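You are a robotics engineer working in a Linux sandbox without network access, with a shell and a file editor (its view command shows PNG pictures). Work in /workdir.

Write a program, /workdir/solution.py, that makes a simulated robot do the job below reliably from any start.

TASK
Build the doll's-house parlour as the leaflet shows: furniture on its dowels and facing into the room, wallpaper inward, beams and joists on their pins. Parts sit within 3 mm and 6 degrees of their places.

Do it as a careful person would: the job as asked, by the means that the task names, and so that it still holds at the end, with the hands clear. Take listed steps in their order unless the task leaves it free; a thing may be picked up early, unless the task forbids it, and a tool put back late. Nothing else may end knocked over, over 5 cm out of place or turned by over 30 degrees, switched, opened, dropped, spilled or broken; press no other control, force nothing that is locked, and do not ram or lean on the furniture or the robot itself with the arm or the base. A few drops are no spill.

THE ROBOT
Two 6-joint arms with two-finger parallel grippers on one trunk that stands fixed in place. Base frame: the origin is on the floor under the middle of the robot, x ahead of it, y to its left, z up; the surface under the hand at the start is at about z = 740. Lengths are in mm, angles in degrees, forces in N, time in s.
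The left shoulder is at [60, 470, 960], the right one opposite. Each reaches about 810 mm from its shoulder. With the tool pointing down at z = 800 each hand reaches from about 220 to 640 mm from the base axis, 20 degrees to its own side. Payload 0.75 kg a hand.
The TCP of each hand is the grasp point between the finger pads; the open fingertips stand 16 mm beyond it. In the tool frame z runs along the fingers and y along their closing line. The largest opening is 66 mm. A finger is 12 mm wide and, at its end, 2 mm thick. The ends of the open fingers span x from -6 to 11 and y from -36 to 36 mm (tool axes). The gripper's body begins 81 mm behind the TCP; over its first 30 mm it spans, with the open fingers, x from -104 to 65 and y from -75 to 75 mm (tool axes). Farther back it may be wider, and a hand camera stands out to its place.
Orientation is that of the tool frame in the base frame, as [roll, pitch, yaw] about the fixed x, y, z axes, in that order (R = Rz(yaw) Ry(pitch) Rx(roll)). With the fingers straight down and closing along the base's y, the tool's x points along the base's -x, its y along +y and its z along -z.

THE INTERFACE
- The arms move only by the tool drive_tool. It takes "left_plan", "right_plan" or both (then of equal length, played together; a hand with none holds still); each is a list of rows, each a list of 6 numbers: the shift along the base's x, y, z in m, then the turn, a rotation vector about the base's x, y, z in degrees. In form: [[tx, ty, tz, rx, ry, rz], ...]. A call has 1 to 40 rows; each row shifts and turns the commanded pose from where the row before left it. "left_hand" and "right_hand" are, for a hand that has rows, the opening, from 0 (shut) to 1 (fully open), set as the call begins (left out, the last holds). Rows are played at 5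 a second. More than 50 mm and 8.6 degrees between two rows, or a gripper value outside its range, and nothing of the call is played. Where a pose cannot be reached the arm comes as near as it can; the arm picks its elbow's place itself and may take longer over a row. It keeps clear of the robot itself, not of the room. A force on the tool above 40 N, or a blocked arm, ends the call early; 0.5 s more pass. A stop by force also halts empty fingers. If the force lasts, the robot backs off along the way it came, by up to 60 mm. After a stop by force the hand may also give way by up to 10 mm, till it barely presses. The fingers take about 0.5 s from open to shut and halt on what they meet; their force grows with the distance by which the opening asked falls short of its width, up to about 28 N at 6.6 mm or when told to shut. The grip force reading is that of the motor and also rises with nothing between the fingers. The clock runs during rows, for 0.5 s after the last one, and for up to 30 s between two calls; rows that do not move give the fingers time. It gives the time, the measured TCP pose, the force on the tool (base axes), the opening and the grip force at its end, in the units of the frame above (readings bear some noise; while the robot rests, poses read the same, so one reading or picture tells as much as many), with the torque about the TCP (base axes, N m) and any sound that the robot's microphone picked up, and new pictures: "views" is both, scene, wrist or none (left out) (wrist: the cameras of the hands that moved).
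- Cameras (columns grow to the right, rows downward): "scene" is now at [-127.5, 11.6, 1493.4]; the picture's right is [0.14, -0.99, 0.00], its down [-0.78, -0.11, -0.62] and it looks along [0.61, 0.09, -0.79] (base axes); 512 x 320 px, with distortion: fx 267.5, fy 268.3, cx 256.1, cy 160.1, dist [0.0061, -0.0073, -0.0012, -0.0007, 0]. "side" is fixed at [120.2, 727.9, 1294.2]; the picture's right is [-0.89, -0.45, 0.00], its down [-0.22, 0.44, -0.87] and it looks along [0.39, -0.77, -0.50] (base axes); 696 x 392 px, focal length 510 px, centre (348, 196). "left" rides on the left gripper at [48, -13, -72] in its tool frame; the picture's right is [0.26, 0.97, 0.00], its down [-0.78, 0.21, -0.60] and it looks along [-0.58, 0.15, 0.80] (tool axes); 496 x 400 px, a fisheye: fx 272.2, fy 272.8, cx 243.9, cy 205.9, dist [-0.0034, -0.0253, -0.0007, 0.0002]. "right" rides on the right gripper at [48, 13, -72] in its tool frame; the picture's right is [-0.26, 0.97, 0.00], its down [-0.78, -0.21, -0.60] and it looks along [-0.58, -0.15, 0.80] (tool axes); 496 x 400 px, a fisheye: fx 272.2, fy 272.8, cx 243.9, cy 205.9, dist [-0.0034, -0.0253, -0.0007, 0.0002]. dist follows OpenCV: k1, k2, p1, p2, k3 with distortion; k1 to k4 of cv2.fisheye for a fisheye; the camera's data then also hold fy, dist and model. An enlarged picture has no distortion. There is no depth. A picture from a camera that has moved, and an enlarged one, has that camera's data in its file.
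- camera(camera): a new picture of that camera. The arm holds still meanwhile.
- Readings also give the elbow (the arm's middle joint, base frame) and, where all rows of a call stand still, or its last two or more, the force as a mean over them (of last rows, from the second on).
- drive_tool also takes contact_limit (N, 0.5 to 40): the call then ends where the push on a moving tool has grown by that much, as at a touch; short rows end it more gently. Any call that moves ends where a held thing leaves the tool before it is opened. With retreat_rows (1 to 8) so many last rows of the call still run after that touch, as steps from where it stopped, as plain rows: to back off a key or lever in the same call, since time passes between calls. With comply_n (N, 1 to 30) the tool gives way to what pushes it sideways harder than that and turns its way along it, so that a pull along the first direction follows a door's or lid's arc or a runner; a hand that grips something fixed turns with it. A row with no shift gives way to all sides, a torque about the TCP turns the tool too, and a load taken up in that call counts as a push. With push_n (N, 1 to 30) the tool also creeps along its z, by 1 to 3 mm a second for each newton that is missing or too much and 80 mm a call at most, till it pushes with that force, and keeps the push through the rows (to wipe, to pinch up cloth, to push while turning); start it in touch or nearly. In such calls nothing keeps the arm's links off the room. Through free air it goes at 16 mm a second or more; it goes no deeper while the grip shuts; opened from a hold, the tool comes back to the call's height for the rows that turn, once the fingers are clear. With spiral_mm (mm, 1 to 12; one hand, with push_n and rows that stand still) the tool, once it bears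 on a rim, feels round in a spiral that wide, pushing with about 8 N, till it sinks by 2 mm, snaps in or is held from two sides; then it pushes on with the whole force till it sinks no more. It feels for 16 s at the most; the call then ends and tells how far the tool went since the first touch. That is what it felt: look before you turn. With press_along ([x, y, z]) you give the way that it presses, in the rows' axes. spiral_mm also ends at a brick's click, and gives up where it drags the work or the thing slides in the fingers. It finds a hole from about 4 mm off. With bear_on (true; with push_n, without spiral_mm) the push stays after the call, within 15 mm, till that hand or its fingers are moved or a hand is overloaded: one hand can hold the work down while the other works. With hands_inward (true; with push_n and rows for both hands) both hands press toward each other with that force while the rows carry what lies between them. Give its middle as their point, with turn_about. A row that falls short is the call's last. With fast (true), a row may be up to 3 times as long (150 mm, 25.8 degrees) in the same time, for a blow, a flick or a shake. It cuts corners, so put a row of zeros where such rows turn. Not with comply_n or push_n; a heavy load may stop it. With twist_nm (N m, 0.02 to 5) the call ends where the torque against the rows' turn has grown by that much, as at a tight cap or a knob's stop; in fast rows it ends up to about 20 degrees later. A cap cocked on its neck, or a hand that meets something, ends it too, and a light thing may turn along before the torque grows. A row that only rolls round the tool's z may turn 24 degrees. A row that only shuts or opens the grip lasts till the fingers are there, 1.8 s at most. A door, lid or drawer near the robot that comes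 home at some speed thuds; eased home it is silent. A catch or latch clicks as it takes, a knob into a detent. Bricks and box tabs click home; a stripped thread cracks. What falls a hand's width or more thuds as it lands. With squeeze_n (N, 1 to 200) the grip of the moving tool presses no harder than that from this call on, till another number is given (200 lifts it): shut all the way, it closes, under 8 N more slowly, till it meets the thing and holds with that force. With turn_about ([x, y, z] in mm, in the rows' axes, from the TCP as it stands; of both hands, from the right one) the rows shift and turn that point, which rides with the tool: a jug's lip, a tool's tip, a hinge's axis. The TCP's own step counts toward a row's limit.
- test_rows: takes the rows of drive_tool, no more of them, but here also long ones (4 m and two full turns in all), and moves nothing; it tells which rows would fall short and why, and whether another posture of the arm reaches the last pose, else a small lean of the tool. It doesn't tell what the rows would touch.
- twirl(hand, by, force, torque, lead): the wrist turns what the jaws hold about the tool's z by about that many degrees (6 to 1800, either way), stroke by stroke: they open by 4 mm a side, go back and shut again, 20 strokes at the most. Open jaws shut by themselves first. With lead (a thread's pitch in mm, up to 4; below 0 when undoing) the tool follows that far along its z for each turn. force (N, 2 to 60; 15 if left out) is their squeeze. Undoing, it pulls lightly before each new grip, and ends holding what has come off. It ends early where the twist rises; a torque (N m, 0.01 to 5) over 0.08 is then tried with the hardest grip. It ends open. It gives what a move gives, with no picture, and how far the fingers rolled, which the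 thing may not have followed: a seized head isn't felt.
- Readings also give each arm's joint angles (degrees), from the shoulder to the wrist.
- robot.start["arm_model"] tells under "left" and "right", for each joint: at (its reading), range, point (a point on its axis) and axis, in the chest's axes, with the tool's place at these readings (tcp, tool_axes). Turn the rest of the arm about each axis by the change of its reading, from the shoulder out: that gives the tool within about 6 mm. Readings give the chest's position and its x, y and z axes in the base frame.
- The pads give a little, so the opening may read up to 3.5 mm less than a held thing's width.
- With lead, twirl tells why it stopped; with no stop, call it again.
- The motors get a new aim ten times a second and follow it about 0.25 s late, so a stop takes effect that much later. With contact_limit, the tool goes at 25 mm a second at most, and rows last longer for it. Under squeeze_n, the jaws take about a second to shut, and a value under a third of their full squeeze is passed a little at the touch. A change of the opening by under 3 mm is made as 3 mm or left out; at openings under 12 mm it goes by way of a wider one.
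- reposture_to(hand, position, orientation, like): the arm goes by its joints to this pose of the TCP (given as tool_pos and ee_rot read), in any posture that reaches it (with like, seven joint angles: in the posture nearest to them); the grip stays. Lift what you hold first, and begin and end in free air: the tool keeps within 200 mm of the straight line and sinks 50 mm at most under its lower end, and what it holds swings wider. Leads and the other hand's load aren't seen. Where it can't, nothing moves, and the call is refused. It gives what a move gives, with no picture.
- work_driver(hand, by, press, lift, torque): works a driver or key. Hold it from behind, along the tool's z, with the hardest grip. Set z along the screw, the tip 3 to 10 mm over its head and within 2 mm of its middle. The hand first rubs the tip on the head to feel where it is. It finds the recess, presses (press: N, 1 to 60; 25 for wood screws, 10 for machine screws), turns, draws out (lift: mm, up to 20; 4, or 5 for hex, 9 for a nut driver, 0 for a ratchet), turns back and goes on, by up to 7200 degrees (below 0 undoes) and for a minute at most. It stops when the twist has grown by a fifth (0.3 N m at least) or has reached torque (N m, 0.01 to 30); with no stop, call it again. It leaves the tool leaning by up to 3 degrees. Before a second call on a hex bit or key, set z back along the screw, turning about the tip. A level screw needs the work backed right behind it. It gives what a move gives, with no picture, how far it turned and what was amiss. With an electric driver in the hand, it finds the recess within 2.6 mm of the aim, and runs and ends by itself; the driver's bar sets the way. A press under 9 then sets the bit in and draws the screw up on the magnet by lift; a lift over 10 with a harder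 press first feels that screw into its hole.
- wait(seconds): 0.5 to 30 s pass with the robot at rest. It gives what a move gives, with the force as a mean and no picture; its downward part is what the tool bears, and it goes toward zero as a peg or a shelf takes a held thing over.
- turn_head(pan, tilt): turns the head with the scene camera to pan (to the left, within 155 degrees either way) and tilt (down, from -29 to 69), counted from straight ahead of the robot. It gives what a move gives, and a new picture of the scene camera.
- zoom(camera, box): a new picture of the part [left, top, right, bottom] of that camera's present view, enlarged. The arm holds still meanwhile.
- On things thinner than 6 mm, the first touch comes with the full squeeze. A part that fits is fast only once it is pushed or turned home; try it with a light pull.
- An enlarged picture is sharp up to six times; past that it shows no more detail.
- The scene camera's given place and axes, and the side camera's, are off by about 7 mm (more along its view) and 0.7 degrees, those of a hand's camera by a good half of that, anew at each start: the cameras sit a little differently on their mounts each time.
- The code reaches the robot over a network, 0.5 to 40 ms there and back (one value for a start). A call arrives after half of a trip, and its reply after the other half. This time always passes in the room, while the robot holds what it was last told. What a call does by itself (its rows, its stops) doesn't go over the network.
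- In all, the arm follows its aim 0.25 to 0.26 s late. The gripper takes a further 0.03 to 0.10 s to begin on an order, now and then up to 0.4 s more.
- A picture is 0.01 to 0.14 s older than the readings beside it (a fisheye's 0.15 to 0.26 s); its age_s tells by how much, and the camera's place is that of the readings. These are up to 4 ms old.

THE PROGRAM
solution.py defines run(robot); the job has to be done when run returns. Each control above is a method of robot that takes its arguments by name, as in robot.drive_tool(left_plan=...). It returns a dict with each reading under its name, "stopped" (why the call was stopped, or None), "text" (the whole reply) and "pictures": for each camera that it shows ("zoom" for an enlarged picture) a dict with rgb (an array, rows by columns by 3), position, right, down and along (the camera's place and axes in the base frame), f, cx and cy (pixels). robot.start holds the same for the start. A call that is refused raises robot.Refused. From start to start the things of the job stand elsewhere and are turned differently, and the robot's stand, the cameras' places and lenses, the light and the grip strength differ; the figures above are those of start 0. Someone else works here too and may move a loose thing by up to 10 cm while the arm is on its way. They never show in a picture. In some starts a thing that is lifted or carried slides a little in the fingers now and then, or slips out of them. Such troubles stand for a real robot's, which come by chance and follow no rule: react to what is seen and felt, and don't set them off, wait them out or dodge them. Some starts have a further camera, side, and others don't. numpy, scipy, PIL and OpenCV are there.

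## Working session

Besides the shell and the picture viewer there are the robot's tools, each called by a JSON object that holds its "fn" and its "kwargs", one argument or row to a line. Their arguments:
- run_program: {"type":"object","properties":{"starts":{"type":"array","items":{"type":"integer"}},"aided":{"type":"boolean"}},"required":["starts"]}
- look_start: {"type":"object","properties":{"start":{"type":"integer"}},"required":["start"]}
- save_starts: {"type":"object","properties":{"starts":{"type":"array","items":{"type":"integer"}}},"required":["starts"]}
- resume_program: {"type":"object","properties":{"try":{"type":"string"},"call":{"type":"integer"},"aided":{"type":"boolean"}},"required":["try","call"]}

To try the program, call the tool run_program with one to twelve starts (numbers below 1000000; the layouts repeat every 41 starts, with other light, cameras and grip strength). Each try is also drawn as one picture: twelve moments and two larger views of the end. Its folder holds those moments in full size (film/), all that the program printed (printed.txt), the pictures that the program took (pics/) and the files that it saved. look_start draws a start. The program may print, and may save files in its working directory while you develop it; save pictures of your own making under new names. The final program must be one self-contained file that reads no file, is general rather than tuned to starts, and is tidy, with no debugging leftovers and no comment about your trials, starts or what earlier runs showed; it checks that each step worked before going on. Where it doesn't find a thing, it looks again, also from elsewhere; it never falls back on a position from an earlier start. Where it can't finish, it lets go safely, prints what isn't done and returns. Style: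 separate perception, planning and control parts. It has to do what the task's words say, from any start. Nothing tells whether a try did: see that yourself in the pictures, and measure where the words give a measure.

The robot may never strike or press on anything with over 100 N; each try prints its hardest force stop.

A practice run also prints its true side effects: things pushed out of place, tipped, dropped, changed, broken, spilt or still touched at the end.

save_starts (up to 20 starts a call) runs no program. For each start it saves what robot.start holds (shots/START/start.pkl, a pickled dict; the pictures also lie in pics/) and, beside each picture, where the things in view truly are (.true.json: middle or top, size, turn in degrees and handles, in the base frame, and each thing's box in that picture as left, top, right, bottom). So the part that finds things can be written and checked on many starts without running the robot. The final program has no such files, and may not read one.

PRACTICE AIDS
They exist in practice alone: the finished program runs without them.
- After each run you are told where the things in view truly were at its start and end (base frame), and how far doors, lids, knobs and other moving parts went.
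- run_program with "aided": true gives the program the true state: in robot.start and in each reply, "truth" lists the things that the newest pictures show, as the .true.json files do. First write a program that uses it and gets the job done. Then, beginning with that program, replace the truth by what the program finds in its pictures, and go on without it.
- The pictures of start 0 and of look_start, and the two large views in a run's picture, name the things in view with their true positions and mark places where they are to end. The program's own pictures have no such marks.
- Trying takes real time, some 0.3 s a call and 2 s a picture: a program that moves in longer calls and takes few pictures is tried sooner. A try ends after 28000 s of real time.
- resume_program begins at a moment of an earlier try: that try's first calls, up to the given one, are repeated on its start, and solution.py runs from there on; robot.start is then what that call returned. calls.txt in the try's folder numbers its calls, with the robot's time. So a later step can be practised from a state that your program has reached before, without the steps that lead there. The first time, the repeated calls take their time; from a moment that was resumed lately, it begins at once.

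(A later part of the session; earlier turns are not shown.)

```bash
cd /workdir; cat src/30_paths.py src/31_grasps.py
```

```text
# ======================================================================================
# Planning: clearance and paths
# ======================================================================================

SURROUNDINGS = [(np.array([brick((0, 60), (-310, 345), (0, 330))], float), pose((155, 0, BENCH_TOP), turn(24 * Y))),
                (np.array([brick((40, 340), (425, 660), (BENCH_TOP, 50)), brick((140, 340), (-640, -460), (BENCH_TOP, 35)),
                           brick((-700, 600), (-760, -650), (-100, 900))], float), np.eye(4))]
TRUNK = np.array([brick((-100, 180), both(600), (600, 842))]
                 + [brick((-100, 150), side * 470 + both(55), (600, 1015)) for side in (-1, 1)], float)


class Obstacles:
    """Boxes to keep clear of, from a list of (corners of pieces, pose)."""

    def __init__(self, groups):
        low = np.vstack([corners.min(1) for corners, _ in groups])
        high = np.vstack([corners.max(1) for corners, _ in groups])
        poses = np.array([T for corners, T in groups for _ in corners])
        self.half, self.axes = (high - low) / 2, poses[:, :3, :3]
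        self.centre = np.einsum("kij,kj->ki", self.axes, (low + high) / 2) + poses[:, :3, 3]
        self.extent = np.einsum("kij,kj->ki", np.abs(self.axes), self.half)

    def clearance(self, pieces, poses, cap):
        """For each pose, the least gap (at most cap) between the pieces and the boxes."""
        if not len(poses):
            return np.zeros(0)
        corners = np.einsum("nij,mcj->nmci", poses[:, :3, :3], pieces, optimize=True) + poses[:, None, None, :3, 3]
        low, high = corners.min(2), corners.max(2)
        near = np.flatnonzero(((self.centre + self.extent > low.min((0, 1)) - cap)
                               & (self.centre - self.extent < high.max((0, 1)) + cap)).all(1))
        apart = np.maximum(np.abs((low + high)[:, :, None] / 2 - self.centre[near])
                           - (high - low)[:, :, None] / 2 - self.extent[near], 0)
        n, m, k = np.nonzero((apart ** 2).sum(-1) < cap ** 2)
        least, k = np.full(len(poses), float(cap)), near[k]
        if len(n):
            c = ((corners[n, m] - self.centre[k, None]) @ self.axes[k]).astype(np.float32)
            edges = c[:, [2, 1, 4, 5, 6, 7]] - c[:, [0, 0, 0, 1, 2, 3]]
            faces = np.cross(edges[:, [0, 0, 0, 1, 1]], edges[:, [1, 2, 5, 2, 5]])
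            own = np.eye(3, dtype=np.float32)
            axes = np.concatenate([faces, np.broadcast_to(own, (len(c), 3, 3)),
                                   np.cross(edges[:, :, None], own).reshape(-1, 18, 3)], 1)
            length = np.linalg.norm(axes, axis=2)
            shadow = c @ axes.transpose(0, 2, 1)
            gaps = np.maximum(shadow.min(1), -shadow.max(1)) - (np.abs(axes) @ self.half[k, :, None])[..., 0]
            np.minimum.at(least, n, np.where(length > 1e-3, gaps / (length + 1e-9), -np.inf).max(1))
        return least


class Space:
    """The room that one arm has, with what it carries. Its joint angles are the true ones."""

    def __init__(self, side, kit, bend, obstacles, opening, load=None):
        self.side, self.kit, self.bend, self.obstacles = side, kit, bend, obstacles
        self.pieces = hand_pieces(side, opening)
        if load is not None:
            self.pieces = np.vstack([self.pieces, load])

    def joints(self, tools):
        return backward(self.side, self.kit @ tools)

    def tools(self, q):
        return inverse(self.kit) @ forward(self.side, q)

    def reaches(self, q, margin=0.0):
        return within_limits(q - self.bend, margin) & (q[..., 2] > JOINT_LOW[2] - 2 + margin)

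    def clearance(self, q, cap=40):
        links = inverse(self.kit) @ link_poses(self.side, np.atleast_2d(q))
        return np.minimum(self.obstacles.clearance(self.pieces, links[:, 5], cap),
                          self.obstacles.clearance(FOREARM, links[:, 2], cap))

    def strides(self, q):
        """How far the hand's quickest corner goes between postures."""
        tools = forward(self.side, q)
        corners = np.einsum("nij,cj->nci", tools[:, :3, :3], self.pieces[:, [0, 3, 5, 6]].reshape(-1, 3))
        return np.linalg.norm(np.diff(corners + tools[:, None, :3, 3], axis=0), axis=2).max(1)

    def line(self, a, b, step=10):
        """Postures from a to b, straight in the joints."""
        length = self.strides(np.linspace(a, b, 5)).sum()
        return np.linspace(a, b, int(length / step) + 2)

    def straight(self, a, b, step=5):
        """Postures that take the tool straight from pose a to pose b."""
        count = int(np.linalg.norm(gap(a, b) * (1, 1, 1, 2, 2, 2)) / step) + 2
        return self.joints(np.array([blend(a, b, share) for share in np.linspace(0, 1, count)]))

    def _ways_out(self, q):
        """Short ways from a posture into freer air: up, back along the fingers, or some of each."""
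        tool, ways = self.tools(q), [q[None]]
        inward = unit((apply(inverse(self.kit), SHOULDER * (1, self.side, 1)) - tool[:3, 3]) * (1, 1, 0))
        for rise, back in ((50, 0), (110, 0), (170, 0), (40, 50), (110, 60), (0, 60)):
            for pull in (0, 15, 40, 80):
                way = self.straight(tool, shifted(tool, rise * Z - back * tool[:3, 2] + pull * inward), 12)
                if self.reaches(way[2:]).all() and np.abs(np.diff(way, axis=0)).max() < 15:
                    ways.append(way)
                    break
        return ways

    def _weigh(self, way, least):
        """A way, its clearances, and a cost for its time and its narrows."""
        clear = self.clearance(way)
        cost = self.strides(way) @ (1 / pace_for(clear[1:]) + np.maximum(1 - clear[1:] / 14, 0) ** 2)
        return way, clear, cost if clear.min() >= least else np.inf

    def route(self, start, goal):
        """A clear way between two postures and its clearances, or None."""
        ends = self.clearance(np.array([start, goal]))
        best = self._weigh(self.line(start, goal), min(ends.min() - 1.2, 3))
        if best[2] < 1.3 * self.strides(best[0]).sum() / pace_for(40) + 6:
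            return best[:2]
        outs, ins = ([w for w in (self._weigh(way, min(end - 1.2, 2)) for way in self._ways_out(q)) if w[2] < np.inf]
                     for q, end in zip((start, goal), ends))
        pairs = sorted(itertools.product(outs, ins), key=lambda p: p[0][2] + p[1][2] - 1.2 * (p[0][1][-1] + p[1][1][-1]))
        random = np.random.default_rng(1)
        for attempt in range(90 if pairs else 0):
            a, b = pairs[attempt % min(len(pairs), 10)]
            stops = [a[0][-1], b[0][-1]]
            if attempt >= 6:
                via = np.mean(stops, 0) + (0, -18, 0, 0, 0, 0) + random.normal(size=6) * (8, 10, 10, 20, 15, 30)
                stops.insert(1, np.clip(via, JOINT_LOW + 8, JOINT_HIGH - 8))
            middle = self._weigh(np.vstack([self.line(p, q)[1:] for p, q in zip(stops, stops[1:])]),
                                 min(a[1][-1] - 1.2, b[1][-1] - 1.2, 6))
            if a[2] + middle[2] + b[2] < best[2]:
                best = (np.vstack([a[0], middle[0], b[0][-2::-1]]), np.r_[a[1], middle[1], b[1][-2::-1]], a[2] + middle[2] + b[2])
            if attempt >= 3 and best[2] < a[2] + b[2] + 25 + 2 * attempt:
                break
        return best[:2] if best[2] < np.inf else None


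def pace_for(clearance):
    """Millimetres a row at which the soft arm still keeps to its path closely enough."""
    return np.clip(1.3 * np.asarray(clearance, float), 6, 52)


# ======================================================================================
# Planning: where the parts go, and how they can be held
# ======================================================================================

class Place:
    """Where a part of some kind belongs.

    Entry is how far above its seat it begins to engage, early how far above the seat it may
    be let go (being guided by then), and aside how it is steered round things on its way down.
    """

    def __init__(self, kind, at, entry, early=0, aside=0 * X):
        self.kind, self.pose, self.entry, self.early, self.aside = kind, at, entry, early, aside
        self.part = None

    def suits(self, at, leniency=1.0):
        """Whether a part at some pose lies closely enough."""
        turns, middle = self.pose @ SYMMETRIES[self.kind], SHAPES[self.kind].middle
        angle = min(np.linalg.norm(gap(turned, at)[3:]) for turned in turns) if self.kind != "table" else lean_of(at)
        off = apply(at, middle) - apply(self.pose, middle)
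        return np.linalg.norm([*off[:2], max(off[2], 0)]) < 2.6 * leniency and angle < 4.5 * leniency

    def takes(self, part):
        """Count a part as set here, if it suits."""
        if self.suits(part.pose):
            self.part, part.place = part, self
        return self.part is part


def leaflet_steps():
    """The places, grouped in the steps of the leaflet."""
    def on_dowels(kind, x, y, yaw):
        return Place(kind, upright(x, y, FLOOR_TOP, yaw), 6.5)

    def in_slots(kind, x, y, yaw, aside=0 * X):
        return Place(kind, upright(x, y, FLOOR_TOP, yaw), POST_HEIGHT, 40, aside)

    eaves = FLOOR_TOP + POST_HEIGHT
    return [[on_dowels("fireplace", 52, 0, -90), on_dowels("dresser", 52, 61, -90), on_dowels("clock", 53, -63, -90)],
            [on_dowels("table", -18, 32, -90), on_dowels("armchair", -14, -42, -125)],
            [Place("post", upright(x, y, FLOOR_TOP, -90), 11) for x, y in SOCKETS],
            [in_slots("long wall", 65, 0, -90, 1.8 * X)],
            [in_slots("window wall", 0, 100, 0), in_slots("door wall", 0, -100, 180)],
            [Place("beam", upright(x, 0, eaves, -90), 11, 5) for x in (65, -65)],
            [Place("joist", upright(0, y, eaves + BEAM_HEIGHT, 0), 9.4, 3) for y in (36, -36)]]


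PAD_POINTS = np.array([(x, 0, z) for x in np.linspace(-1, 8, 7) for z in np.linspace(-0.5, 13.5, 10)])


class Pinch:
    """A block of a part, in some frame, on whose two faces across one axis the pads can bear."""

    def __init__(self, axis, xs, ys, zs, frame=None, cost=0.0):
        self.axis, self.spans, self.cost = axis, np.sort([xs, ys, zs], axis=1), cost
        self.frame = np.eye(4) if frame is None else frame
        self.width, self.tiny = np.ptp(self.spans[axis]), np.ptp(self.spans, axis=1).max() < 10

    def weakness(self, tools):
        """For tool poses in the part's frame: a cost for how little of the pads bears, infinite if it is too little."""
        tools, margin = inverse(self.frame) @ tools, 0.3 + 3 * np.eye(3)[self.axis]
        pads = PAD_POINTS @ tools[:, :3, :3].transpose(0, 2, 1) + tools[:, None, :3, 3]
        bears = ((pads > self.spans[:, 0] - margin) & (pads < self.spans[:, 1] + margin)).all(2)
        count = bears.sum(1) + 1e-9
        spread = np.linalg.norm(PAD_POINTS - (bears @ PAD_POINTS / count[:, None])[:, None], axis=2)
        strength = (spread * bears).sum(1) / count
        good = (count > 7.5) & (strength > 1.5) if self.tiny else (count > 13) & (strength > 2.3)
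        return np.where(good & (np.abs(tools[:, self.axis, 1]) > 0.97),
                        self.cost + 0.8 * (5 - strength) + 1.5 * (1 - count / len(PAD_POINTS)), np.inf)


def by_faces(xs, ys, zs, axes=(0, 1)):
    return [Pinch(axis, xs, ys, zs) for axis in axes]


def by_corners(xs, ys, zs):
    """Pinches on two opposite upright edges of a block."""
    angle, half = np.degrees(np.arctan2(np.ptp(ys), np.ptp(xs))), np.hypot(np.ptp(xs), np.ptp(ys)) / 2
    return [Pinch(0, both(half), both(2.5), zs, upright(np.mean(xs), np.mean(ys), 0, yaw), 2.5) for yaw in both(angle)]


def by_pin(x, radius, zs):
    return [Pinch(0, both(radius), both(radius), zs, upright(x, 0, 0, yaw), 3.0) for yaw in range(-45, 46, 15)]


def wall_pinches(half, clear):
    return [Pinch(1, both(half), both(2), (90, 107.6))] + [Pinch(1, (clear * s, half * s), both(2), (0, 107.6)) for s in (-1, 1)]


PINCHES = {
    "clock": [p for block in ((both(9.9), both(6.8), (64.4, 84.9)), (both(7.4), (-5.2, 6.2), (22, 64.4)))
              for p in by_faces(*block) + by_corners(*block)],
    "fireplace": by_faces(both(26), (-4.9, 8.9), (8.2, 48.2), [0]) + by_corners(both(26), (-4.9, 8.9), (8.2, 48.2))
                 + by_faces(both(28), both(8.95), (48.2, 51.8))
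                 + [Pinch(1, (16 * s, 26 * s), (-4.9, 8.9), (8.2, 48.2)) for s in (-1, 1)]
                 + [p for xs in ((-26, -16), (16, 26)) for p in by_corners(xs, (-4.9, 8.9), (8.2, 38.2))],
    "dresser": [Pinch(0, both(23), (-1.8, 8.9), (36, 79)), Pinch(1, both(23), (-1.8, 8.9), (36, 76)),
                Pinch(1, both(23), (-4.85, 8.9), (76.2, 78.9))] + by_faces(both(23), both(8.9), (0, 36))
               + by_corners(both(23), (-1.8, 8.9), (36, 76)) + by_corners(both(23), both(8.9), (0, 36)),
    "armchair": [Pinch(0, both(16.8), both(15), (0, 27)), Pinch(0, both(16.8), (9.7, 15.3), (20, 43)),
                 Pinch(1, both(16), (9.2, 15.8), (28, 43))],
    "table": [Pinch(0, both(21), both(3), (26, 33)), Pinch(0, both(13.65), both(3), (0, 7.9)),
              Pinch(2, (8, 20), both(8), (26, 33))],
    "post": [Pinch(0, both(8.75), both(8.75), (0, POST_HEIGHT))],
    "long wall": wall_pinches(94.3, 64), "door wall": wall_pinches(59.2, 29), "window wall": wall_pinches(59.2, 29),
    "beam": by_faces((0, 108.8), both(9), (0, BEAM_HEIGHT), (1, 2)) + by_pin(36, 2.35, (BEAM_HEIGHT, BEAM_HEIGHT + 8.8)),
    "joist": by_faces((0, 74), both(6.5), (0, 8.7), (1, 2))}


def weakness_of(kind, tools, width):
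    """A cost for each of some grasps of one width, which allows for the part sliding down a little."""
    def least(poses):
        return np.min([pinch.weakness(turned @ poses) for pinch in PINCHES[kind] if abs(pinch.width - width) < 4.5
                       for turned in (SYMMETRIES[kind] if len(tools) == 1 else [np.eye(4)])], 0).clip(max=9)

    return 0.7 * least(tools) + 0.2 * least(pose(5 * Z) @ tools) + 0.1 * least(pose(10 * Z) @ tools)


class Grasps:
    """The ways to hold a kind of part: tool poses in its frame, their widths and a cost for weakness.

    Grasps of one family differ only by a symmetry of the part.
    """

    def __init__(self, kind):
        self.kind, self.own = kind, Obstacles([(SHAPES[kind].blocks, np.eye(4))])
        poses, width, cost = (np.concatenate(c) for c in zip(*map(self._on_block, PINCHES[kind])))
        copies = len(SYMMETRIES[kind])
        self.poses = (SYMMETRIES[kind][:, None] @ poses).reshape(-1, 4, 4)
        self.width, self.cost, self.families = np.tile(width, copies), np.tile(cost, copies), len(poses)

    def _on_block(self, pinch):
        axis, width, tiny = pinch.axis, pinch.width, pinch.tiny
        closing, across = np.eye(3)[axis], np.eye(3)[axis - 1]
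        offsets = np.arange(-7.5, 8, 1.25) if tiny else np.array([-7.5, -3.5, 0, 3.5, 7.5])
        steps = [[span.mean()] if k == axis else span.mean() + offsets if np.ptp(span) <= 13 else
                 np.linspace(*span + (3, -3), int(np.clip(np.ptp(span) / 7, 1, 8)) * 2 - 1) for k, span in enumerate(pinch.spans)]
        turns = [np.c_[np.cross(y, z), y, z] for y in (closing, -closing)
                 for z in [turn(angle * closing) @ across for angle in range(0, 360, 10)]]
        poses = pinch.frame @ np.array([pose(spot - R @ PAD, R) for spot in itertools.product(*steps) for R in turns])
        poses = poses[np.isfinite(pinch.weakness(poses))]
        fingers = hand_pieces(1, width + (3.5 if tiny else 1))[:4]
        palm = np.vstack([hand_pieces(side, 0)[4:] for side in (-1, 1)])
        free = self.own.clearance(palm, poses, 10) > 8
        for nudge in ((1.5, 0, 1.5), (-1.5, 0, 0), (0, 0, -12)):
            free[free] = self.own.clearance(fingers, poses[free] @ pose(np.array(nudge) * (0.6 if tiny else 1)), 1) > 0.2
        return poses[free], np.full(free.sum(), width), weakness_of(self.kind, poses[free], width)


GRASPS = Book(Grasps)
```

```bash
cd /workdir; cat src/33_plans.py
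```

```text
# ======================================================================================
# Planning: which hand holds a part how, and where the hands meet and look from
# ======================================================================================

STAND_OFF, LIFT, HOVER = 34.0, 28.0, 5.0
SKEWS = [angle * way for angle in (5, 10, 15, 20, 25) for way in (1, -1)]


def strain(side, q, bend, leeway=0.0):
    """A cost for postures near the arm's limits, infinite beyond them."""
    room = np.minimum(q - bend - JOINT_LOW, JOINT_HIGH - q + bend)
    room[..., 2] = np.minimum(q[..., 2] - JOINT_LOW[2], room[..., 2] - 8)
    cost = (np.maximum(1 - room / (10, 9, 26, 20, 18, 20), 0) ** 2 * (4, 4, 5, 4, 4, 4)).sum(-1)
    return np.where((room + leeway > (2, 0.8, 1.5, 4, 3, 4)).all(-1), cost, np.inf)


def crowding(clearance, least=2.2, leeway=0.0):
    return np.where(clearance + leeway > least, 5 * np.maximum(1 - (clearance - least) / 8, 0) ** 2, np.inf)


def varied(poses, cost, count, apart=9.0):
    """Indices of cheap poses that differ from each other."""
    marks = np.c_[poses[:, :3, 3], 28 * poses[:, :3, 2], 10 * poses[:, :3, 0]]
    cost, chosen = cost.copy(), []
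    while len(chosen) < count and np.isfinite(cost.min()):
        chosen.append(cost.argmin())
        distance = np.linalg.norm(marks - marks[chosen[-1]], axis=1)
        cost += np.where(distance < apart, np.inf, 0.5 * np.exp(-distance / 18))
    return np.array(chosen, int)


def blindness(side, tools, head, foot):
    """A cost for tool poses at which a hand's camera looks away from the floor, the more if the hand hides a foot from the head."""
    blind = np.clip(1.1 + 2 * tools[:, 2, :3] @ (-0.58, 0.15 * side, 0.8), 0, 1)
    off_sight = np.linalg.norm(np.cross(tools[:, :3, 3] - 110 * tools[:, :3, 2] - foot, unit(head - foot)), axis=1)
    return blind * (1 + 2.5 * np.clip((120 - off_sight) / 50, 0, 1))


def taking(tools):
    """The stations, as (tool poses, play of the fingers), of picking a part up."""
    return ([(tools @ pose(-back * Z), PLAY) for back in (0, 14, STAND_OFF)]
            + [(pose(14 * Z) @ tools, 0), (pose(LIFT * Z) @ tools @ pose(-4 * Z), 0)])


def leaving(tools, early, top):
    """The stations of lowering a part from top to early above its seat, and letting it go."""
    return ([(pose((early + up) * Z) @ tools @ pose(-back * Z), 7) for up, back in ((0, 0), (1, 14), (3, 28))]
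            + [(pose(rise * Z) @ tools, 0) for rise in ((early + top) / 2, top)])


class Landing:
    """How a held part is set in a place: its final pose, how early it is let go, and whether that takes both hands."""

    def __init__(self, cost, place, seat, early, paired):
        self.cost, self.seat, self.early, self.paired = cost, seat, early, paired
        self.entry, self.aside = place.entry, place.aside

    def height_of(self, part):
        return part.pose[2, 3] - self.seat[2, 3]

    def at(self, height):
        """The part's pose on its way in, some way short of its seat."""
        steering = np.interp(height, self.entry * np.array([0.2, 0.4, 0.85, 0.95]), (0, 1, 1, 0))
        return shifted(self.seat, height * Z + steering * self.aside)


class Plan:
    """The holds that take a part to a place, and its poses where they change."""

    def __init__(self, cost, place, holds, meetings=()):
        self.cost, self.place, self.holds, self.meetings = cost, place, holds, meetings


class Planner:
    def __init__(self, world):
        self.world, self.failures = world, {hand: [] for hand in world.hands}

    def _wariness(self, hand, tools):
        """A cost for tool poses like those at which a hand has failed before."""
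        return sum(5 * np.exp(-np.linalg.norm((tools - failed)[:, :3] * (0, 40, 60, 1), axis=(1, 2)) / 25)
                   for failed in self.failures[hand])

    def obstacles(self, ignore=(), arm=None):
        """The fixtures, the parts but for some, and maybe an arm."""
        things = FIXTURES + [p for p in self.world.parts if p not in ignore]
        groups = [(thing.shape.blocks, thing.pose) for thing in things] + SURROUNDINGS
        groups.append((TRUNK, inverse(self.world.reckoning.kit)))
        if arm:
            links = self.world.links(arm)
            groups += [(hand_blocks(arm.side, arm.opening), links[5]), (FOREARM, links[2]), (UPPER_LINK, links[1])]
        return Obstacles(groups)

    def space(self, hand, obstacles=None, opening=None):
        """The room for a hand, by default as things stand now."""
        world, load = self.world, self.world.load(hand)
        bend, shift = world.reckoning.errors(hand.side, hand.q)
        carried = apply(inverse(load.hold.grasp), load.shape.blocks) if load and obstacles is None else None
        return Space(hand.side, shifted(world.reckoning.kit, -shift), bend,
                     obstacles or self.obstacles([load], world.other(hand)),
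                     hand.opening if opening is None else opening, carried)

    def comfortable(self, hand, tool):
        space = self.space(hand)
        return strain(hand.side, space.joints(tool), space.bend) < 3

    def easing(self, hand, tool):
        """The skew, as an amount, that draws the wrist towards the robot far enough for an arm to reach a pose at ease."""
        space, amounts = self.space(hand), np.arange(29)
        q = space.joints(np.array([tool @ skewing(-np.sign(tool[0, 1]) * amount) for amount in amounts]))
        return (strain(hand.side, q, space.bend) + amounts / 2.5).argmin()

    def _rate(self, hand, obstacles, widths, stations):
        """The cost of each of some ways for a hand, given their stations."""
        space, cost, postures = self.space(hand, obstacles), np.zeros(len(widths)), []
        leeway = 1.3 if self.world.load(hand) and len(widths) < 25 else 0.0
        for tools, _ in stations:
            alive, q = np.isfinite(cost), np.zeros((len(widths), 6))
            q[alive] = space.joints(tools[alive])
            postures.append(q)
            cost[alive] = np.maximum(cost[alive], strain(hand.side, q[alive], space.bend, leeway))
            cost[np.abs(q - postures[0]).max(1) > 70] = np.inf
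        clear = np.full(len(widths), 10.0)
        for width, (q, (_, play)) in itertools.product(np.unique(widths), zip(postures, stations)):
            chosen = np.flatnonzero((widths == width) & np.isfinite(cost) & (clear > 2 - leeway))
            if len(chosen):
                space.pieces = hand_pieces(hand.side, min(width + play, FULL_OPENING))
                clear[chosen] = np.minimum(clear[chosen], space.clearance(q[chosen], 10))
        return cost + crowding(clear, leeway=leeway)

    @staticmethod
    def _cheapest(count, variants, rate):
        """For each of some grasps, the least cost among some (extra cost, variant), and that variant."""
        cost, best = np.full(count, np.inf), np.zeros((count,) + np.shape(variants[0][1]))
        for extra, variant in variants:
            chosen = np.flatnonzero(cost > extra + 1)
            rated = rate(chosen, variant) + extra
            better = chosen[rated < cost[chosen]]
            cost[chosen], best[better] = np.minimum(cost[chosen], rated), variant
        return cost, best

    def _askew(self, hand, obstacles, part, at, grasps, widths, skew, stations):
        cost = self._rate(hand, obstacles, widths, stations(at @ grasps @ skewing(skew)))
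        alive = np.flatnonzero(np.isfinite(cost) & (skew != 0))
        if len(alive):
            pieces = hand_pieces(hand.side, widths[0] + PLAY + 0.3 * abs(skew))
            cost[alive[GRASPS[part.name].own.clearance(pieces, grasps[alive] @ skewing(skew), 4) < 3]] = np.inf
        return cost

    def picking(self, hand, part, awkward):
        """The cost of each grasp for picking a part up where it is, and its skew."""
        grasps, obstacles = GRASPS[part.name], self.obstacles([part])
        variants = [(0, 0)] + [(2 + abs(skew) / 5, skew) for skew in SKEWS if awkward and part.name in WALLS]
        cost, skews = self._cheapest(len(grasps.poses), variants, lambda k, skew: self._askew(
            hand, obstacles, part, part.pose, grasps.poses[k], grasps.width[k], skew, taking))
        tools = part.pose @ grasps.poses
        cost += self._wariness(hand, tools) + np.abs(skews * tools[:, 2, 0]) / 3
        return cost + 0.6 * grasps.cost + 0.012 * np.linalg.norm(grasps.poses[:, :3, 3] - part.shape.middle, axis=1), skews

    def setting(self, hand, part, place, grasps, widths):
        """For grasps on a part: the cost of setting it in its place, how early it is let go, and whether that takes both hands.

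        A wall that is out of reach may be held askew: by one hand once the slots guide it, and
        before that by both hands, whose twists cancel.
        """
        obstacles, top, tools = self.obstacles([part]), place.entry + HOVER + 3, place.pose @ grasps
        skews = [0] + SKEWS * bool(place.aside.any())

        def rate(k, skew, stations):
            return self._askew(hand, obstacles, part, place.pose, grasps[k], widths[k], skew, stations)

        earlies = [((early > 0) * (2 + 2 * early / max(place.early, 1)), early)
                   for early in np.unique(place.early * np.array([0, 0.35, 0.65, 1]))]
        cost, how = self._cheapest(
            len(grasps), [(extra + abs(skew) / 5, (early, skew)) for extra, early in earlies for skew in skews],
            lambda k, way: rate(k, way[1], lambda at: leaving(at, way[0], top - 30 * (len(skews) > 1))))
        entering, skew = self._cheapest(
            len(grasps), [((skew != 0) * 9 + abs(skew) / 5, skew) for skew in skews],
            lambda k, skew: rate(k, skew, lambda at: [(pose(rise * Z) @ at, 0) for rise in (top + 3, max(top - 20, place.early))]))
        pads = (grasps @ np.r_[PAD, 1])[:, :3]
        levers = np.linalg.norm(np.cross(pads * (1, 1, 0), Z) * grasps[:, :3, 1], axis=1)
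        cost = np.maximum(cost, entering) + 0.035 * levers + 0.008 * np.linalg.norm(pads - part.shape.middle, axis=1) + 0.02 * pads[:, 2]
        cost += blindness(hand.side, tools, apply(inverse(self.world.reckoning.kit), HEAD), place.pose[:3, 3])
        return cost + 1.6 * self._wariness(hand, tools), how[:, 0], skew != 0

    def _finishing(self, hand, part, place):
        """The cost of each listed grasp for the last stage, with the part turned whichever way suits."""
        grasps = GRASPS[part.name]
        cost = self.setting(hand, part, place, grasps.poses, grasps.width)[0].reshape(-1, grasps.families)
        return np.tile(cost.min(0), len(cost)) + grasps.cost

    def landing(self, part, place):
        """How the hands that hold a part can set it in a place; or None."""
        turns = SYMMETRIES[part.name]
        cost, early, paired = np.max([self.setting(hold.hand, part, place, turns @ hold.grasp, np.full(len(turns), hold.width))
                                      for hold in part.holds], 0)
        best = cost.argmin()
        return Landing(cost[best], place, place.pose @ turns[best], early[best], paired[best]) if np.isfinite(cost[best]) else None

    def helping(self, part, place):
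        """The hold by which the free hand best helps to set a part."""
        hand, grasps = self.world.other(part.holder), GRASPS[part.name]
        best = self._finishing(hand, part, place).argmin()
        return Hold(hand, grasps.poses[best], grasps.width[best], grasps.cost[best])

    def way_out(self, part):
        """How far a part has to be lifted to come well clear of what it stands in."""
        rises = np.arange(0, 130, 4)
        clear = self.obstacles([part]).clearance(part.shape.blocks, np.array([shifted(part.pose, r * Z) for r in rises]), 3)
        rise = rises[np.argmax(clear > 1.5)]
        return rise + 8 * (rise > 0)

    def _fitting(self, giver, taker, grasps, widths):
        """The cost, for lack of room between the hands, of each grasp by which the taker may take over."""
        blocks = hand_blocks(giver.hand.side, giver.opening - 4)
        obstacles = Obstacles([(blocks, giver.grasp), (blocks, giver.grasp @ pose(-25 * Z))])
        clear = np.full(len(grasps), 14.0)
        for width, back in itertools.product(np.unique(widths), (0, 20)):
            chosen = np.flatnonzero((widths == width) & (clear > 4))
            if len(chosen):
                pieces = hand_pieces(taker.side, min(width + PLAY, FULL_OPENING))
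                clear[chosen] = np.minimum(clear[chosen], obstacles.clearance(pieces, grasps[chosen] @ pose(-back * Z), 14))
        return crowding(clear, 5) + 1.5 * np.maximum(grasps[:, :3, 2] @ giver.grasp[:3, 2] - 0.1, 0)

    def _chains(self, part, place, picks, ends):
        """Sequences of holds that take a part to its place, cheapest first, as (cost, holds)."""
        grasps, hands = GRASPS[part.name], self.world.hands

        def holds(hand, cost, count, skews=np.zeros(len(grasps.poses))):
            return [(cost[k], Hold(hand, grasps.poses[k], grasps.width[k], grasps.cost[k], skews[k]))
                    for k in varied(grasps.poses, cost, count)]

        if part.holder:
            firsts, landing = [(part.hold.weakness / 2, part.hold)], self.landing(part, place)
            found = [(landing.cost + part.hold.weakness - 1.5, [part.hold])] if landing else []
        else:
            found = [(cost, [hold]) for hand in hands for cost, hold in holds(hand, picks[hand][0] + ends[hand], 3, picks[hand][1])]
            firsts = [entry for hand in hands for entry in holds(hand, picks[hand][0] + 0.4 * grasps.cost, 14, picks[hand][1])]
        lasts = {hand: varied(grasps.poses, ends[hand], 400 if part.holder else 90, 4 if part.holder else 7) for hand in hands}

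        def extend(cost, chain, chosen, rest, count):
            taker = self.world.other(chain[-1].hand)
            total = np.full(len(grasps.poses), np.inf)
            total[chosen] = cost + 3.5 + rest[chosen] + self._fitting(chain[-1], taker, grasps.poses[chosen], grasps.width[chosen])
            return [(c, chain + [hold]) for c, hold in holds(taker, total, count)]

        def close(cost, chain):
            taker = self.world.other(chain[-1].hand)
            return extend(cost, chain, lasts[taker], ends[taker], 3)

        found += [entry for cost, hold in firsts for entry in close(cost, [hold])]
        if min([cost for cost, _ in found], default=np.inf) > 11:
            between = varied(grasps.poses, grasps.cost, 250)
            for cost, hold in sorted(firsts, key=lambda entry: entry[0])[:8]:
                if len(lasts[hold.hand]):
                    found += [entry for link in extend(cost, [hold], between, grasps.cost, 30 if part.holder else 8)
                              for entry in close(*link)]
        return sorted(found, key=lambda entry: entry[0])

    def meeting(self, part, giver, taker):
        """A pose of the part, low over the mat, at which one hold can pass to the other; or None."""
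        turns = Rotation.random(1500, random_state=0).as_matrix()
        spots = np.array(list(itertools.product((-150, -90), (-90, 0, 90), (110, 170, 240))))
        poses = np.tile(np.eye(4), (len(turns) * len(spots), 1, 1))
        poses[:, :3, :3] = np.repeat(turns, len(spots), 0)
        middle = (giver.grasp[:3, 3] + taker.grasp[:3, 3]) / 2
        poses[:, :3, 3] = np.tile(spots, (len(turns), 1)) - poses[:, :3, :3] @ middle
        obstacles = self.obstacles([part])
        cost, postures = np.tile(spots[:, 2] / 70, len(turns)) + 0.7 * (1 - poses[:, 2, 2]), []
        for hold, back in itertools.product((giver, taker), (0, STAND_OFF + 15)):
            space = self.space(hold.hand, obstacles, hold.opening)
            q = space.joints(poses @ hold.grasp @ pose(-back * Z))
            cost += strain(hold.hand.side, q, space.bend) + ((q[:, 3] / 150) ** 2 + (q[:, 5] / 190) ** 2 + ((q[:, 4] - 60) / 70) ** 2) / 2
            cost += self._wariness(hold.hand, poses @ hold.grasp)
            postures.append((space, q))
        best = np.argsort(cost)[:400]
        best = best[np.isfinite(cost[best])]
        if not len(best):
            return None
        clear = obstacles.clearance(part.shape.blocks, poses[best], 30)
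        for space, q in postures:
            clear = np.minimum(clear, space.clearance(q[best], 30))
        cost = cost[best] + crowding(clear / 3, 6)
        return poses[best[cost.argmin()]] if np.isfinite(cost.min()) else None

    def _parkings(self, part):
        """Free poses on the mat, within reach of both hands, in which a part can rest."""
        shape, turns = part.shape, RESTING_TURNS[part.name]
        turns = turns[(turns[:, 2, 2] > 0.9) | (np.arange(len(turns)) % 3 == 0)]
        obstacles = Obstacles([(thing.shape.blocks, thing.pose) for thing in FIXTURES[1:] + self.world.parts if thing is not part])
        poses = []
        for R, side in itertools.product(turns, (-1, 1)):
            spots = np.array([(x, side * y, 0) for y in range(0, 330, 40) for x in (-140, -160, -120)])
            at = np.array([pose(spot - (R @ shape.middle) * (1, 1, 0) - (shape.points @ R[2]).min() * Z, R) for spot in spots])
            free = (obstacles.clearance(shape.blocks, at, 20) > 18) & ((at[:, 0, :3] @ shape.points.T).min(1) + at[:, 0, 3] > MAT_X[0] + 6)
            poses += list(at[free][[0, 3, 6][:(free.sum() + 2) // 3]][1 if side > 0 else 0:][:2])
        return np.array(poses).reshape(-1, 4, 4)

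    def rack_places(self, part):
        """The empty slots of the rack in which the hand that holds a wall can stand it."""
        places = [Place(kind, at, 17.3) for slot in SLOTS for kind, at in slot if kind == part.name in WALLS and self.world.vacant(at)]
        return [place for place in places for landing in [self.landing(part, place)] if landing and not landing.paired]

    def free_spot(self, part):
        """The nearest clear pose on the mat for a held part, turned only about the upright; or None."""
        space, turns = self.space(part.holder), [turn(yaw * Z) @ part.pose[:3, :3] for yaw in range(0, 360, 30)]
        poses = np.array([pose((x, y, 0) - (R @ part.shape.middle) * (1, 1, 0) - (part.shape.points @ R[2]).min() * Z, R)
                          for R in turns for x in (-135, -100, -40, 20) for y in range(-360, 361, 40)])
        q = space.joints(pose(15 * Z) @ poses @ part.hold.grasp)
        cost = strain(space.side, q, space.bend) + np.linalg.norm(q - part.holder.q, axis=1) / 50 + crowding(space.clearance(q), 10)
        return poses[cost.argmin()] if np.isfinite(cost.min()) else None

    def _by_parking(self, part, picks, ends):
        """A plan that sets a part down where it can be taken again by a better grasp; or None."""
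        grasps, obstacles, poses = GRASPS[part.name], self.obstacles([part]), self._parkings(part)

        def legs(hand, tools, widths, cost, stations):
            rated = self._rate(hand, obstacles, np.tile(widths, len(poses)), stations((poses[:, None] @ tools).reshape(-1, 4, 4)))
            return rated.reshape(len(poses), -1) + cost

        onward, options = 30 + 6.0 * (poses[:, 2, 2] < 0.9) + np.abs(poses[:, 1, 3]) / 30, []
        for hand in self.world.hands:
            k = varied(grasps.poses, ends[hand], 50, 7)
            if len(k) and len(poses):
                onward = np.minimum(onward, legs(hand, grasps.poses[k], grasps.width[k], ends[hand][k] + 0.6 * grasps.cost[k], taking).min(1))
        for hand in [part.holder] if part.holder else self.world.hands:
            if part.holder:
                k, tools, widths, cost = [0], part.hold.grasp[None], np.array([part.hold.width]), 0
            else:
                k = varied(grasps.poses, picks[hand][0] + 0.6 * grasps.cost, 40, 7)
                tools, widths, cost = grasps.poses[k], grasps.width[k], (picks[hand][0] + 0.6 * grasps.cost)[k]
            if len(tools) and len(poses):
                total = legs(hand, tools, widths, cost, lambda at: leaving(at, 0, HOVER + 3)) + onward[:, None] + 5 + 4 * (poses[:, 2, 2, None] < 0.9)
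                spot, best = np.unravel_index(total.argmin(), total.shape)
                options.append(Plan(total.min(), Place(part.name, poses[spot], 0), [Hold(hand, tools[best], widths[best], grasps.cost[k[best]])]))
        return min((plan for plan in options if np.isfinite(plan.cost)), key=lambda plan: plan.cost, default=None)

    def plan(self, part, place):
        """The cheapest workable plan that brings a part to its place, or nearer to that; or None."""
        best, hands = None, self.world.hands
        if part.holder:
            part.hold.weakness = weakness_of(part.name, part.hold.grasp[None], part.hold.width)[0]
        ends = {hand: self._finishing(hand, part, place) for hand in hands}
        for awkward in (False, True) if part.name in WALLS and not part.holder else (False,):
            picks = {hand: self.picking(hand, part, awkward) for hand in hands if not part.holder}
            for cost, holds in self._chains(part, place, picks, ends)[:12]:
                meetings = [self.meeting(part, a, b) for a, b in zip(holds, holds[1:])]
                if all(at is not None for at in meetings):
                    best = Plan(cost, place, holds, meetings)
                    break
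            if best and best.cost < 15:
                return best
        parked = None if part.name in WALLS else self._by_parking(part, picks, ends)
        return min(filter(None, (best, parked)), key=lambda plan: plan.cost, default=None)

    def vantages(self, hand, focus, keep_clear):
        """Some (cost, tool pose) from which a hand's camera looks at a point, clear of the other hand's poses."""
        camera, gaze = np.array([48, -13 * hand.side, -72]), turn((-7 * hand.side, -15, 0))
        poses = []
        for heading, dip, roll in itertools.product(range(0, 360, 20), (18, 32, 46, 62), (0, -50, 50, -100, 100)):
            R = turn(heading * Z) @ turn((dip - 90) * Y) @ np.diag([-1.0, 1, -1]) @ turn(roll * Z)
            poses += [pose(focus - distance * R[:, 2] - R @ gaze.T @ camera, R @ gaze.T) for distance in (155, 200, 260)]
        poses, other = np.array(poses), self.world.other(hand)
        space = self.space(hand)
        q = space.joints(poses)
        cost = strain(hand.side, q, space.bend) + np.linalg.norm(q - hand.q, axis=1) / 150
        cost[q[:, 2] < 25] = np.inf
        chosen = np.flatnonzero(np.isfinite(cost))
        if len(chosen):
            blocks = hand_blocks(other.side, other.opening + PLAY)
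            ahead = Obstacles([(blocks, tool) for tool in keep_clear]).clearance(space.pieces, poses[chosen], 40)
            cost[chosen] += crowding(np.minimum(space.clearance(q[chosen]), ahead - 8) / 3, 6)
        return [(cost[k], poses[k]) for k in varied(poses, cost, 22, 40)]
```

```bash
cd /workdir; cat src/40_hand.py src/42_moves.py
```

```text
# ======================================================================================
# Control: one arm
# ======================================================================================

class Trouble(Exception):
    """A step did not go as planned."""


# Besides troubles, a fit or a hull may fail on a picture or a pose that makes no sense.
MISHAPS = (Trouble, ValueError, IndexError, ArithmeticError, RuntimeError, cv2.error)
STILL = [0.0] * 6


class Hand:
    """Drives one arm, making up for its joints' sag and friction."""

    SOFTNESS = np.array([1, 1, 1, 2.5, 1.5, 1.5])

    def __init__(self, link, name):
        self.link, self.name, self.side = link, name, SIDES[name]
        self.command, self.heading = None, np.zeros(6)
        self.slack = np.zeros((6, 2))
        self.slack_doubt = np.tile(np.diag([0.15, 0.07]) ** 2, (6, 1, 1))
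        self.read(link.robot.start)

    def read(self, reply):
        """Take the joint angles, refined by the finer reading of the tool's pose."""
        q = np.delete(np.array(reply[self.name + "_joint angles"], float), 2)
        self.read_tool = pose(reply[self.name + "_tool_pos"], Rotation.from_euler(
            "xyz", reply[self.name + "_ee_rot"], degrees=True).as_matrix())
        weight = np.array([12, 12, 12, 20, 20, 20])
        J = joint_motions(self.side, q, self.read_tool[:3, 3]) * weight[:, None]
        miss = gap(forward(self.side, q), self.read_tool) * weight
        self.q = q + np.linalg.solve(J.T @ J + 20 ** 2 * np.eye(6), J.T @ miss)
        self.opening = float(reply[self.name + "_opening"])
        self.force = np.array(reply[self.name + "_contact_force"], float)

    def _lead(self, q, heading):
        """How far the command has to lie beyond each joint to keep it moving that way (0: to rest)."""
        levers = gravity_levers(self.side, q)
        sag = levers @ (1.0, 0.55, 0.2) + levers[:, 2] * (0, 0, 0, 0.3, 0.1, 0)
        friction = np.array([0.34, 0.05 + 0.57 * abs(sag[1]), 0.33, 0.13, 0.13, 0.28])
        return -sag + heading * (friction + self.slack[:, 1])

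    def _pressing(self, q):
        """The change of the command, for each mm of depth, by which a blocked tool presses straight down."""
        levers = joint_motions(self.side, q, forward(self.side, q)[:3, 3])[2]
        return -self.SOFTNESS * levers / (self.SOFTNESS @ levers ** 2)

    def learn(self, start, goal):
        """Update the estimates of the command and of the friction by how far a move fell short."""
        miss, travel = (goal - self.q) * (np.abs(self.q - start) > 0.04), np.linalg.norm(self.q - start)
        self.slack_doubt[:, 0, 0] += (0.002 * min(travel, 60)) ** 2 + 0.02 ** 2
        self.slack_doubt[:, 1, 1] += (0.0006 * min(travel, 60)) ** 2
        h = np.c_[np.ones(6), self.heading] * np.abs(self.heading)[:, None]
        ph = np.einsum("jab,jb->ja", self.slack_doubt, h)
        gain = ph / ((ph * h).sum(1) + 0.08 ** 2)[:, None]
        self.slack_doubt -= gain[:, :, None] * ph[:, None]
        self.slack[:, 1] = np.clip(self.slack[:, 1] + gain[:, 1] * miss, -0.12, 0.3)
        self.command = forward(self.side, backward(self.side, self.command) - gain[:, 0] * miss)

    def lose_track(self):
        self.command = forward(self.side, self.q + self._lead(self.q, 0))
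        self.slack_doubt[:, 0, 0] += 0.5 ** 2

    def _rows_to(self, goal):
        """Rows that take the command to a pose, in the steps of 0.1 mm and 0.01 degrees that the robot takes."""
        step, rows = gap(self.command, goal), []
        for left in range(int(max(np.linalg.norm(step[:3]) / 49, np.linalg.norm(step[3:]) / 8.5)) + 1, 0, -1):
            step = gap(self.command, goal) / left
            shift, angle = step[:3].round(1), step[3:].round(2)
            self.command = pose(self.command[:3, 3] + shift, turn(angle) @ self.command[:3, :3])
            rows.append([*(shift / 1000).round(4).tolist(), *angle.tolist()])
        return rows

    def swing_to(self, q):
        """Go by the joints, through free air, to a known command."""
        goal = forward(self.side, q + self._lead(q, 0))
        self.link.call("reposture_to", hand=self.name, position=goal[:3, 3].tolist(), like=np.insert(q, 2, 0).tolist(),
                       orientation=Rotation.from_matrix(goal[:3, :3]).as_euler("xyz", degrees=True).tolist())
        self.command = goal

    def rows_along(self, postures, press, settle):
        """Rows that play postures (as readings), one a row, bearing down by the depths in press."""
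        if self.command is None:
            self.lose_track()
        commands, self.heading, anchor = [], np.zeros(6), self.q
        for index, q in enumerate(postures):
            ahead = postures[min(index + 2, len(postures) - 1)] - anchor
            self.heading = np.where(np.abs(ahead) > (0.02, 0.04, 0.04, 0.05, 0.05, 0.1), np.sign(ahead), self.heading)
            self.heading = np.where(np.abs(q - anchor) > 0.1, np.sign(q - anchor), self.heading)
            anchor = np.where(self.heading * (q - anchor) > 0, q, anchor)
            commands.append(q + self._lead(q, self.heading))
        if not commands:
            return [STILL] * settle
        commands += [commands[-1]] * settle + [postures[-1] + self._lead(postures[-1], 0)]
        depths = np.pad(press + np.zeros(len(postures)), (0, settle + 1), "edge")
        return [row for q in commands + np.outer(depths, self._pressing(postures[-1])) for row in self._rows_to(forward(self.side, q))]

    def follow(self, postures, **options):
        return drive({self: postures}, **options)


def drive(ways, free=True, press=0.0, settle=2, opening=None, look=False, **options):
    """Lead one hand, or both together, along their postures. Free says that nothing is expected to touch."""
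    starts, link = {hand: hand.q for hand in ways}, next(iter(ways)).link
    plans = {hand.name + "_plan": hand.rows_along(way, press, settle) for hand, way in ways.items()}
    count, free = max(map(len, plans.values())), free and not np.any(press)
    if opening is not None:
        options.update({hand.name + "_hand": float(np.clip(opening / FULL_OPENING, 0, 1)) for hand in ways})
    for chunk in np.array_split(np.arange(count), (count + 39) // 40):
        rows = {key: [plan[k] if k < len(plan) else STILL for k in chunk] for key, plan in plans.items()}
        reply = link.call("drive_tool", views="wrist" if look and chunk[-1] == count - 1 else "none", **rows, **options)
        astray = [hand for hand in ways if reply["stopped"] or f"{hand.name} hand out of reach" in reply["text"]]
        for hand in astray:
            free = False
            hand.lose_track()
        if reply["stopped"]:
            raise Trouble(reply["stopped"])
        for hand in astray:
            if len(ways[hand]) and np.linalg.norm(gap(hand.read_tool, forward(hand.side, ways[hand][-1]))) > 8:
                raise Trouble(f"the {hand.name} arm fell short")
    for hand, way in ways.items():
        if free and len(way):
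            hand.learn(starts[hand], way[-1])
    return reply


class Link:
    """The robot, and the latest of its readings."""

    def __init__(self, robot):
        self.robot, self.listeners = robot, []

    def call(self, control, **arguments):
        try:
            reply = getattr(self.robot, control)(**arguments)
        except self.robot.Refused as refusal:
            raise Trouble(f"{control} was refused: {refusal}") from None
        if "left_tool_pos" in reply:
            for listener in self.listeners:
                listener(reply)
        return reply


# ======================================================================================
# Control: moves in the kit frame
# ======================================================================================

def rest_pose(side):
    """Where a hand waits, in the base frame: out to its side, pointing down."""
    return pose((330, 480 * side, 1040), np.diag([-1.0, 1, -1]))


class Mover:
    def __init__(self, world, planner, eyes):
        self.world, self.planner, self.eyes = world, planner, eyes

    def _readings(self, hand, tools):
        return [self.world.reckoning.readings(hand.side, tool) for tool in tools]

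    def _route(self, hand, tool, opening=None):
        """Tool poses, one a row, that lead round all obstacles, and their clearances; or None."""
        space = self.planner.space(hand, opening=max(hand.opening, opening or 0))
        goal = space.joints(tool)
        if not space.reaches(goal, -1) or space.clearance(goal)[0] < 0.5:
            return None
        found = space.route(space.joints(self.world.tool(hand)), goal)
        if found is None:
            return None
        way, clear = found
        rows = np.r_[0, np.cumsum(np.maximum(space.strides(way) / pace_for(clear[1:]), np.abs(np.diff(way, axis=0)).max(1) / 9))]
        marks = np.linspace(0, rows[-1], int(rows[-1]) + 2)[1:]
        return space.tools(np.array([np.interp(marks, rows, joint) for joint in way.T]).T), np.interp(marks, rows, clear)

    def travel(self, hand, tool, opening=None, look=False, check=None):
        """Take a hand to a pose. The other hand makes way if it has to.

        Before narrows, and before the end if there is a check to make of the view, it stops to look.
        """
        route, other = self._route(hand, tool, opening), self.world.other(hand)
        if route is None and not self.world.load(other) and not self.resting(other):
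            self.rest(other)
            route = self._route(hand, tool, opening)
        if route is None:
            raise Trouble(f"no clear way for the {hand.name} hand")
        way, clear = route
        roomy = np.flatnonzero((clear > 17) & (np.linalg.norm(way[:, :3, 3] - tool[:3, 3], axis=1) > (45 if check else 0)))
        if len(roomy) > 3 and (check or clear[roomy[-1]:].min() < 12) and hand in self.eyes.mounts:
            view = self.eyes.from_hand(hand, hand.follow(self._readings(hand, way[:roomy[-1] + 1]), opening=opening, look=True))
            way = way[roomy[-1] + 1:]
            if check:
                check(view)
        return hand.follow(self._readings(hand, way), opening=opening, look=look)

    def resting(self, hand):
        return np.linalg.norm(gap(hand.read_tool, rest_pose(hand.side))) < 30

    def rest(self, hand):
        if not self.resting(hand):
            route = self._route(hand, inverse(self.world.reckoning.kit) @ rest_pose(hand.side))
            if route is None:
                raise Trouble(f"no clear way back for the {hand.name} hand")
            hand.follow(self._readings(hand, route[0]))

    def _glide(self, goals, step=5, press=0.0, **options):
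        ways = {hand: [self.world.tool(hand)] for hand in goals}
        for stops in zip(*goals.values()):
            legs = [(way, way[-1], stop) for way, stop in zip(ways.values(), stops)]
            count = 1 + int(max(np.linalg.norm(gap(start, stop) * (1, 1, 1, 2, 2, 2)) for _, start, stop in legs) / step)
            for way, start, stop in legs:
                way += [blend(start, stop, (k + 1) / count) for k in range(count)]
        depths = np.arange(press, 0, -2.5)[::-1]
        ways = {hand: self._readings(hand, way[1:] + way[-1:] * len(depths)) for hand, way in ways.items()}
        return drive(ways, press=np.pad(depths, (max(map(len, ways.values())) - len(depths), 0)), **options)

    def glide(self, hand, *tools, **options):
        """Go straight from pose to pose, by step mm a row, and then bear down by press mm."""
        return self._glide({hand: tools}, **options)

    def carry(self, part, at, guided=0.0, **options):
        """Glide so that a held part comes to a pose.

        The hands go askew as their reach asks for, if both hold the part, or as it is guided over that many mm.
        """
        most = np.inf if len(part.holds) > 1 else guided // 4 * (part.name == "long wall")
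        amount = most and min(most, max(self.planner.easing(hold.hand, at @ hold.grasp) for hold in part.holds))
        for hold in part.holds:
            hold.skew = -np.sign((at @ hold.grasp)[0, 1]) * amount
        return self._glide({hold.hand: [at @ hold.grasp @ skewing(hold.skew)] for hold in part.holds}, **options)

    def circle(self, part, at, radii):
        """Lead a held part twice round a pose, in a level spiral between two radii, and bear down meanwhile."""
        offsets = [radius * turn(45 * k * Z)[0] for k, radius in enumerate(np.linspace(*radii, 16))] + [0 * Z]
        drive({hold.hand: self._readings(hold.hand, [shifted(at, by) @ hold.grasp @ skewing(hold.skew) for by in offsets])
               for hold in part.holds}, press=5)

    @staticmethod
    def open_to(hand, opening, look=False):
        return hand.follow([], opening=opening, settle=4, look=look)

    @staticmethod
    def release(holds):
        """Take the spring out of the arms, and open their fingers."""
        drive({hold.hand: [hold.hand.q] for hold in holds}, free=False, settle=0)
        drive({hold.hand: [] for hold in holds}, opening=max(max(h.opening - 7, h.hand.opening + 7) for h in holds), settle=4)
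```

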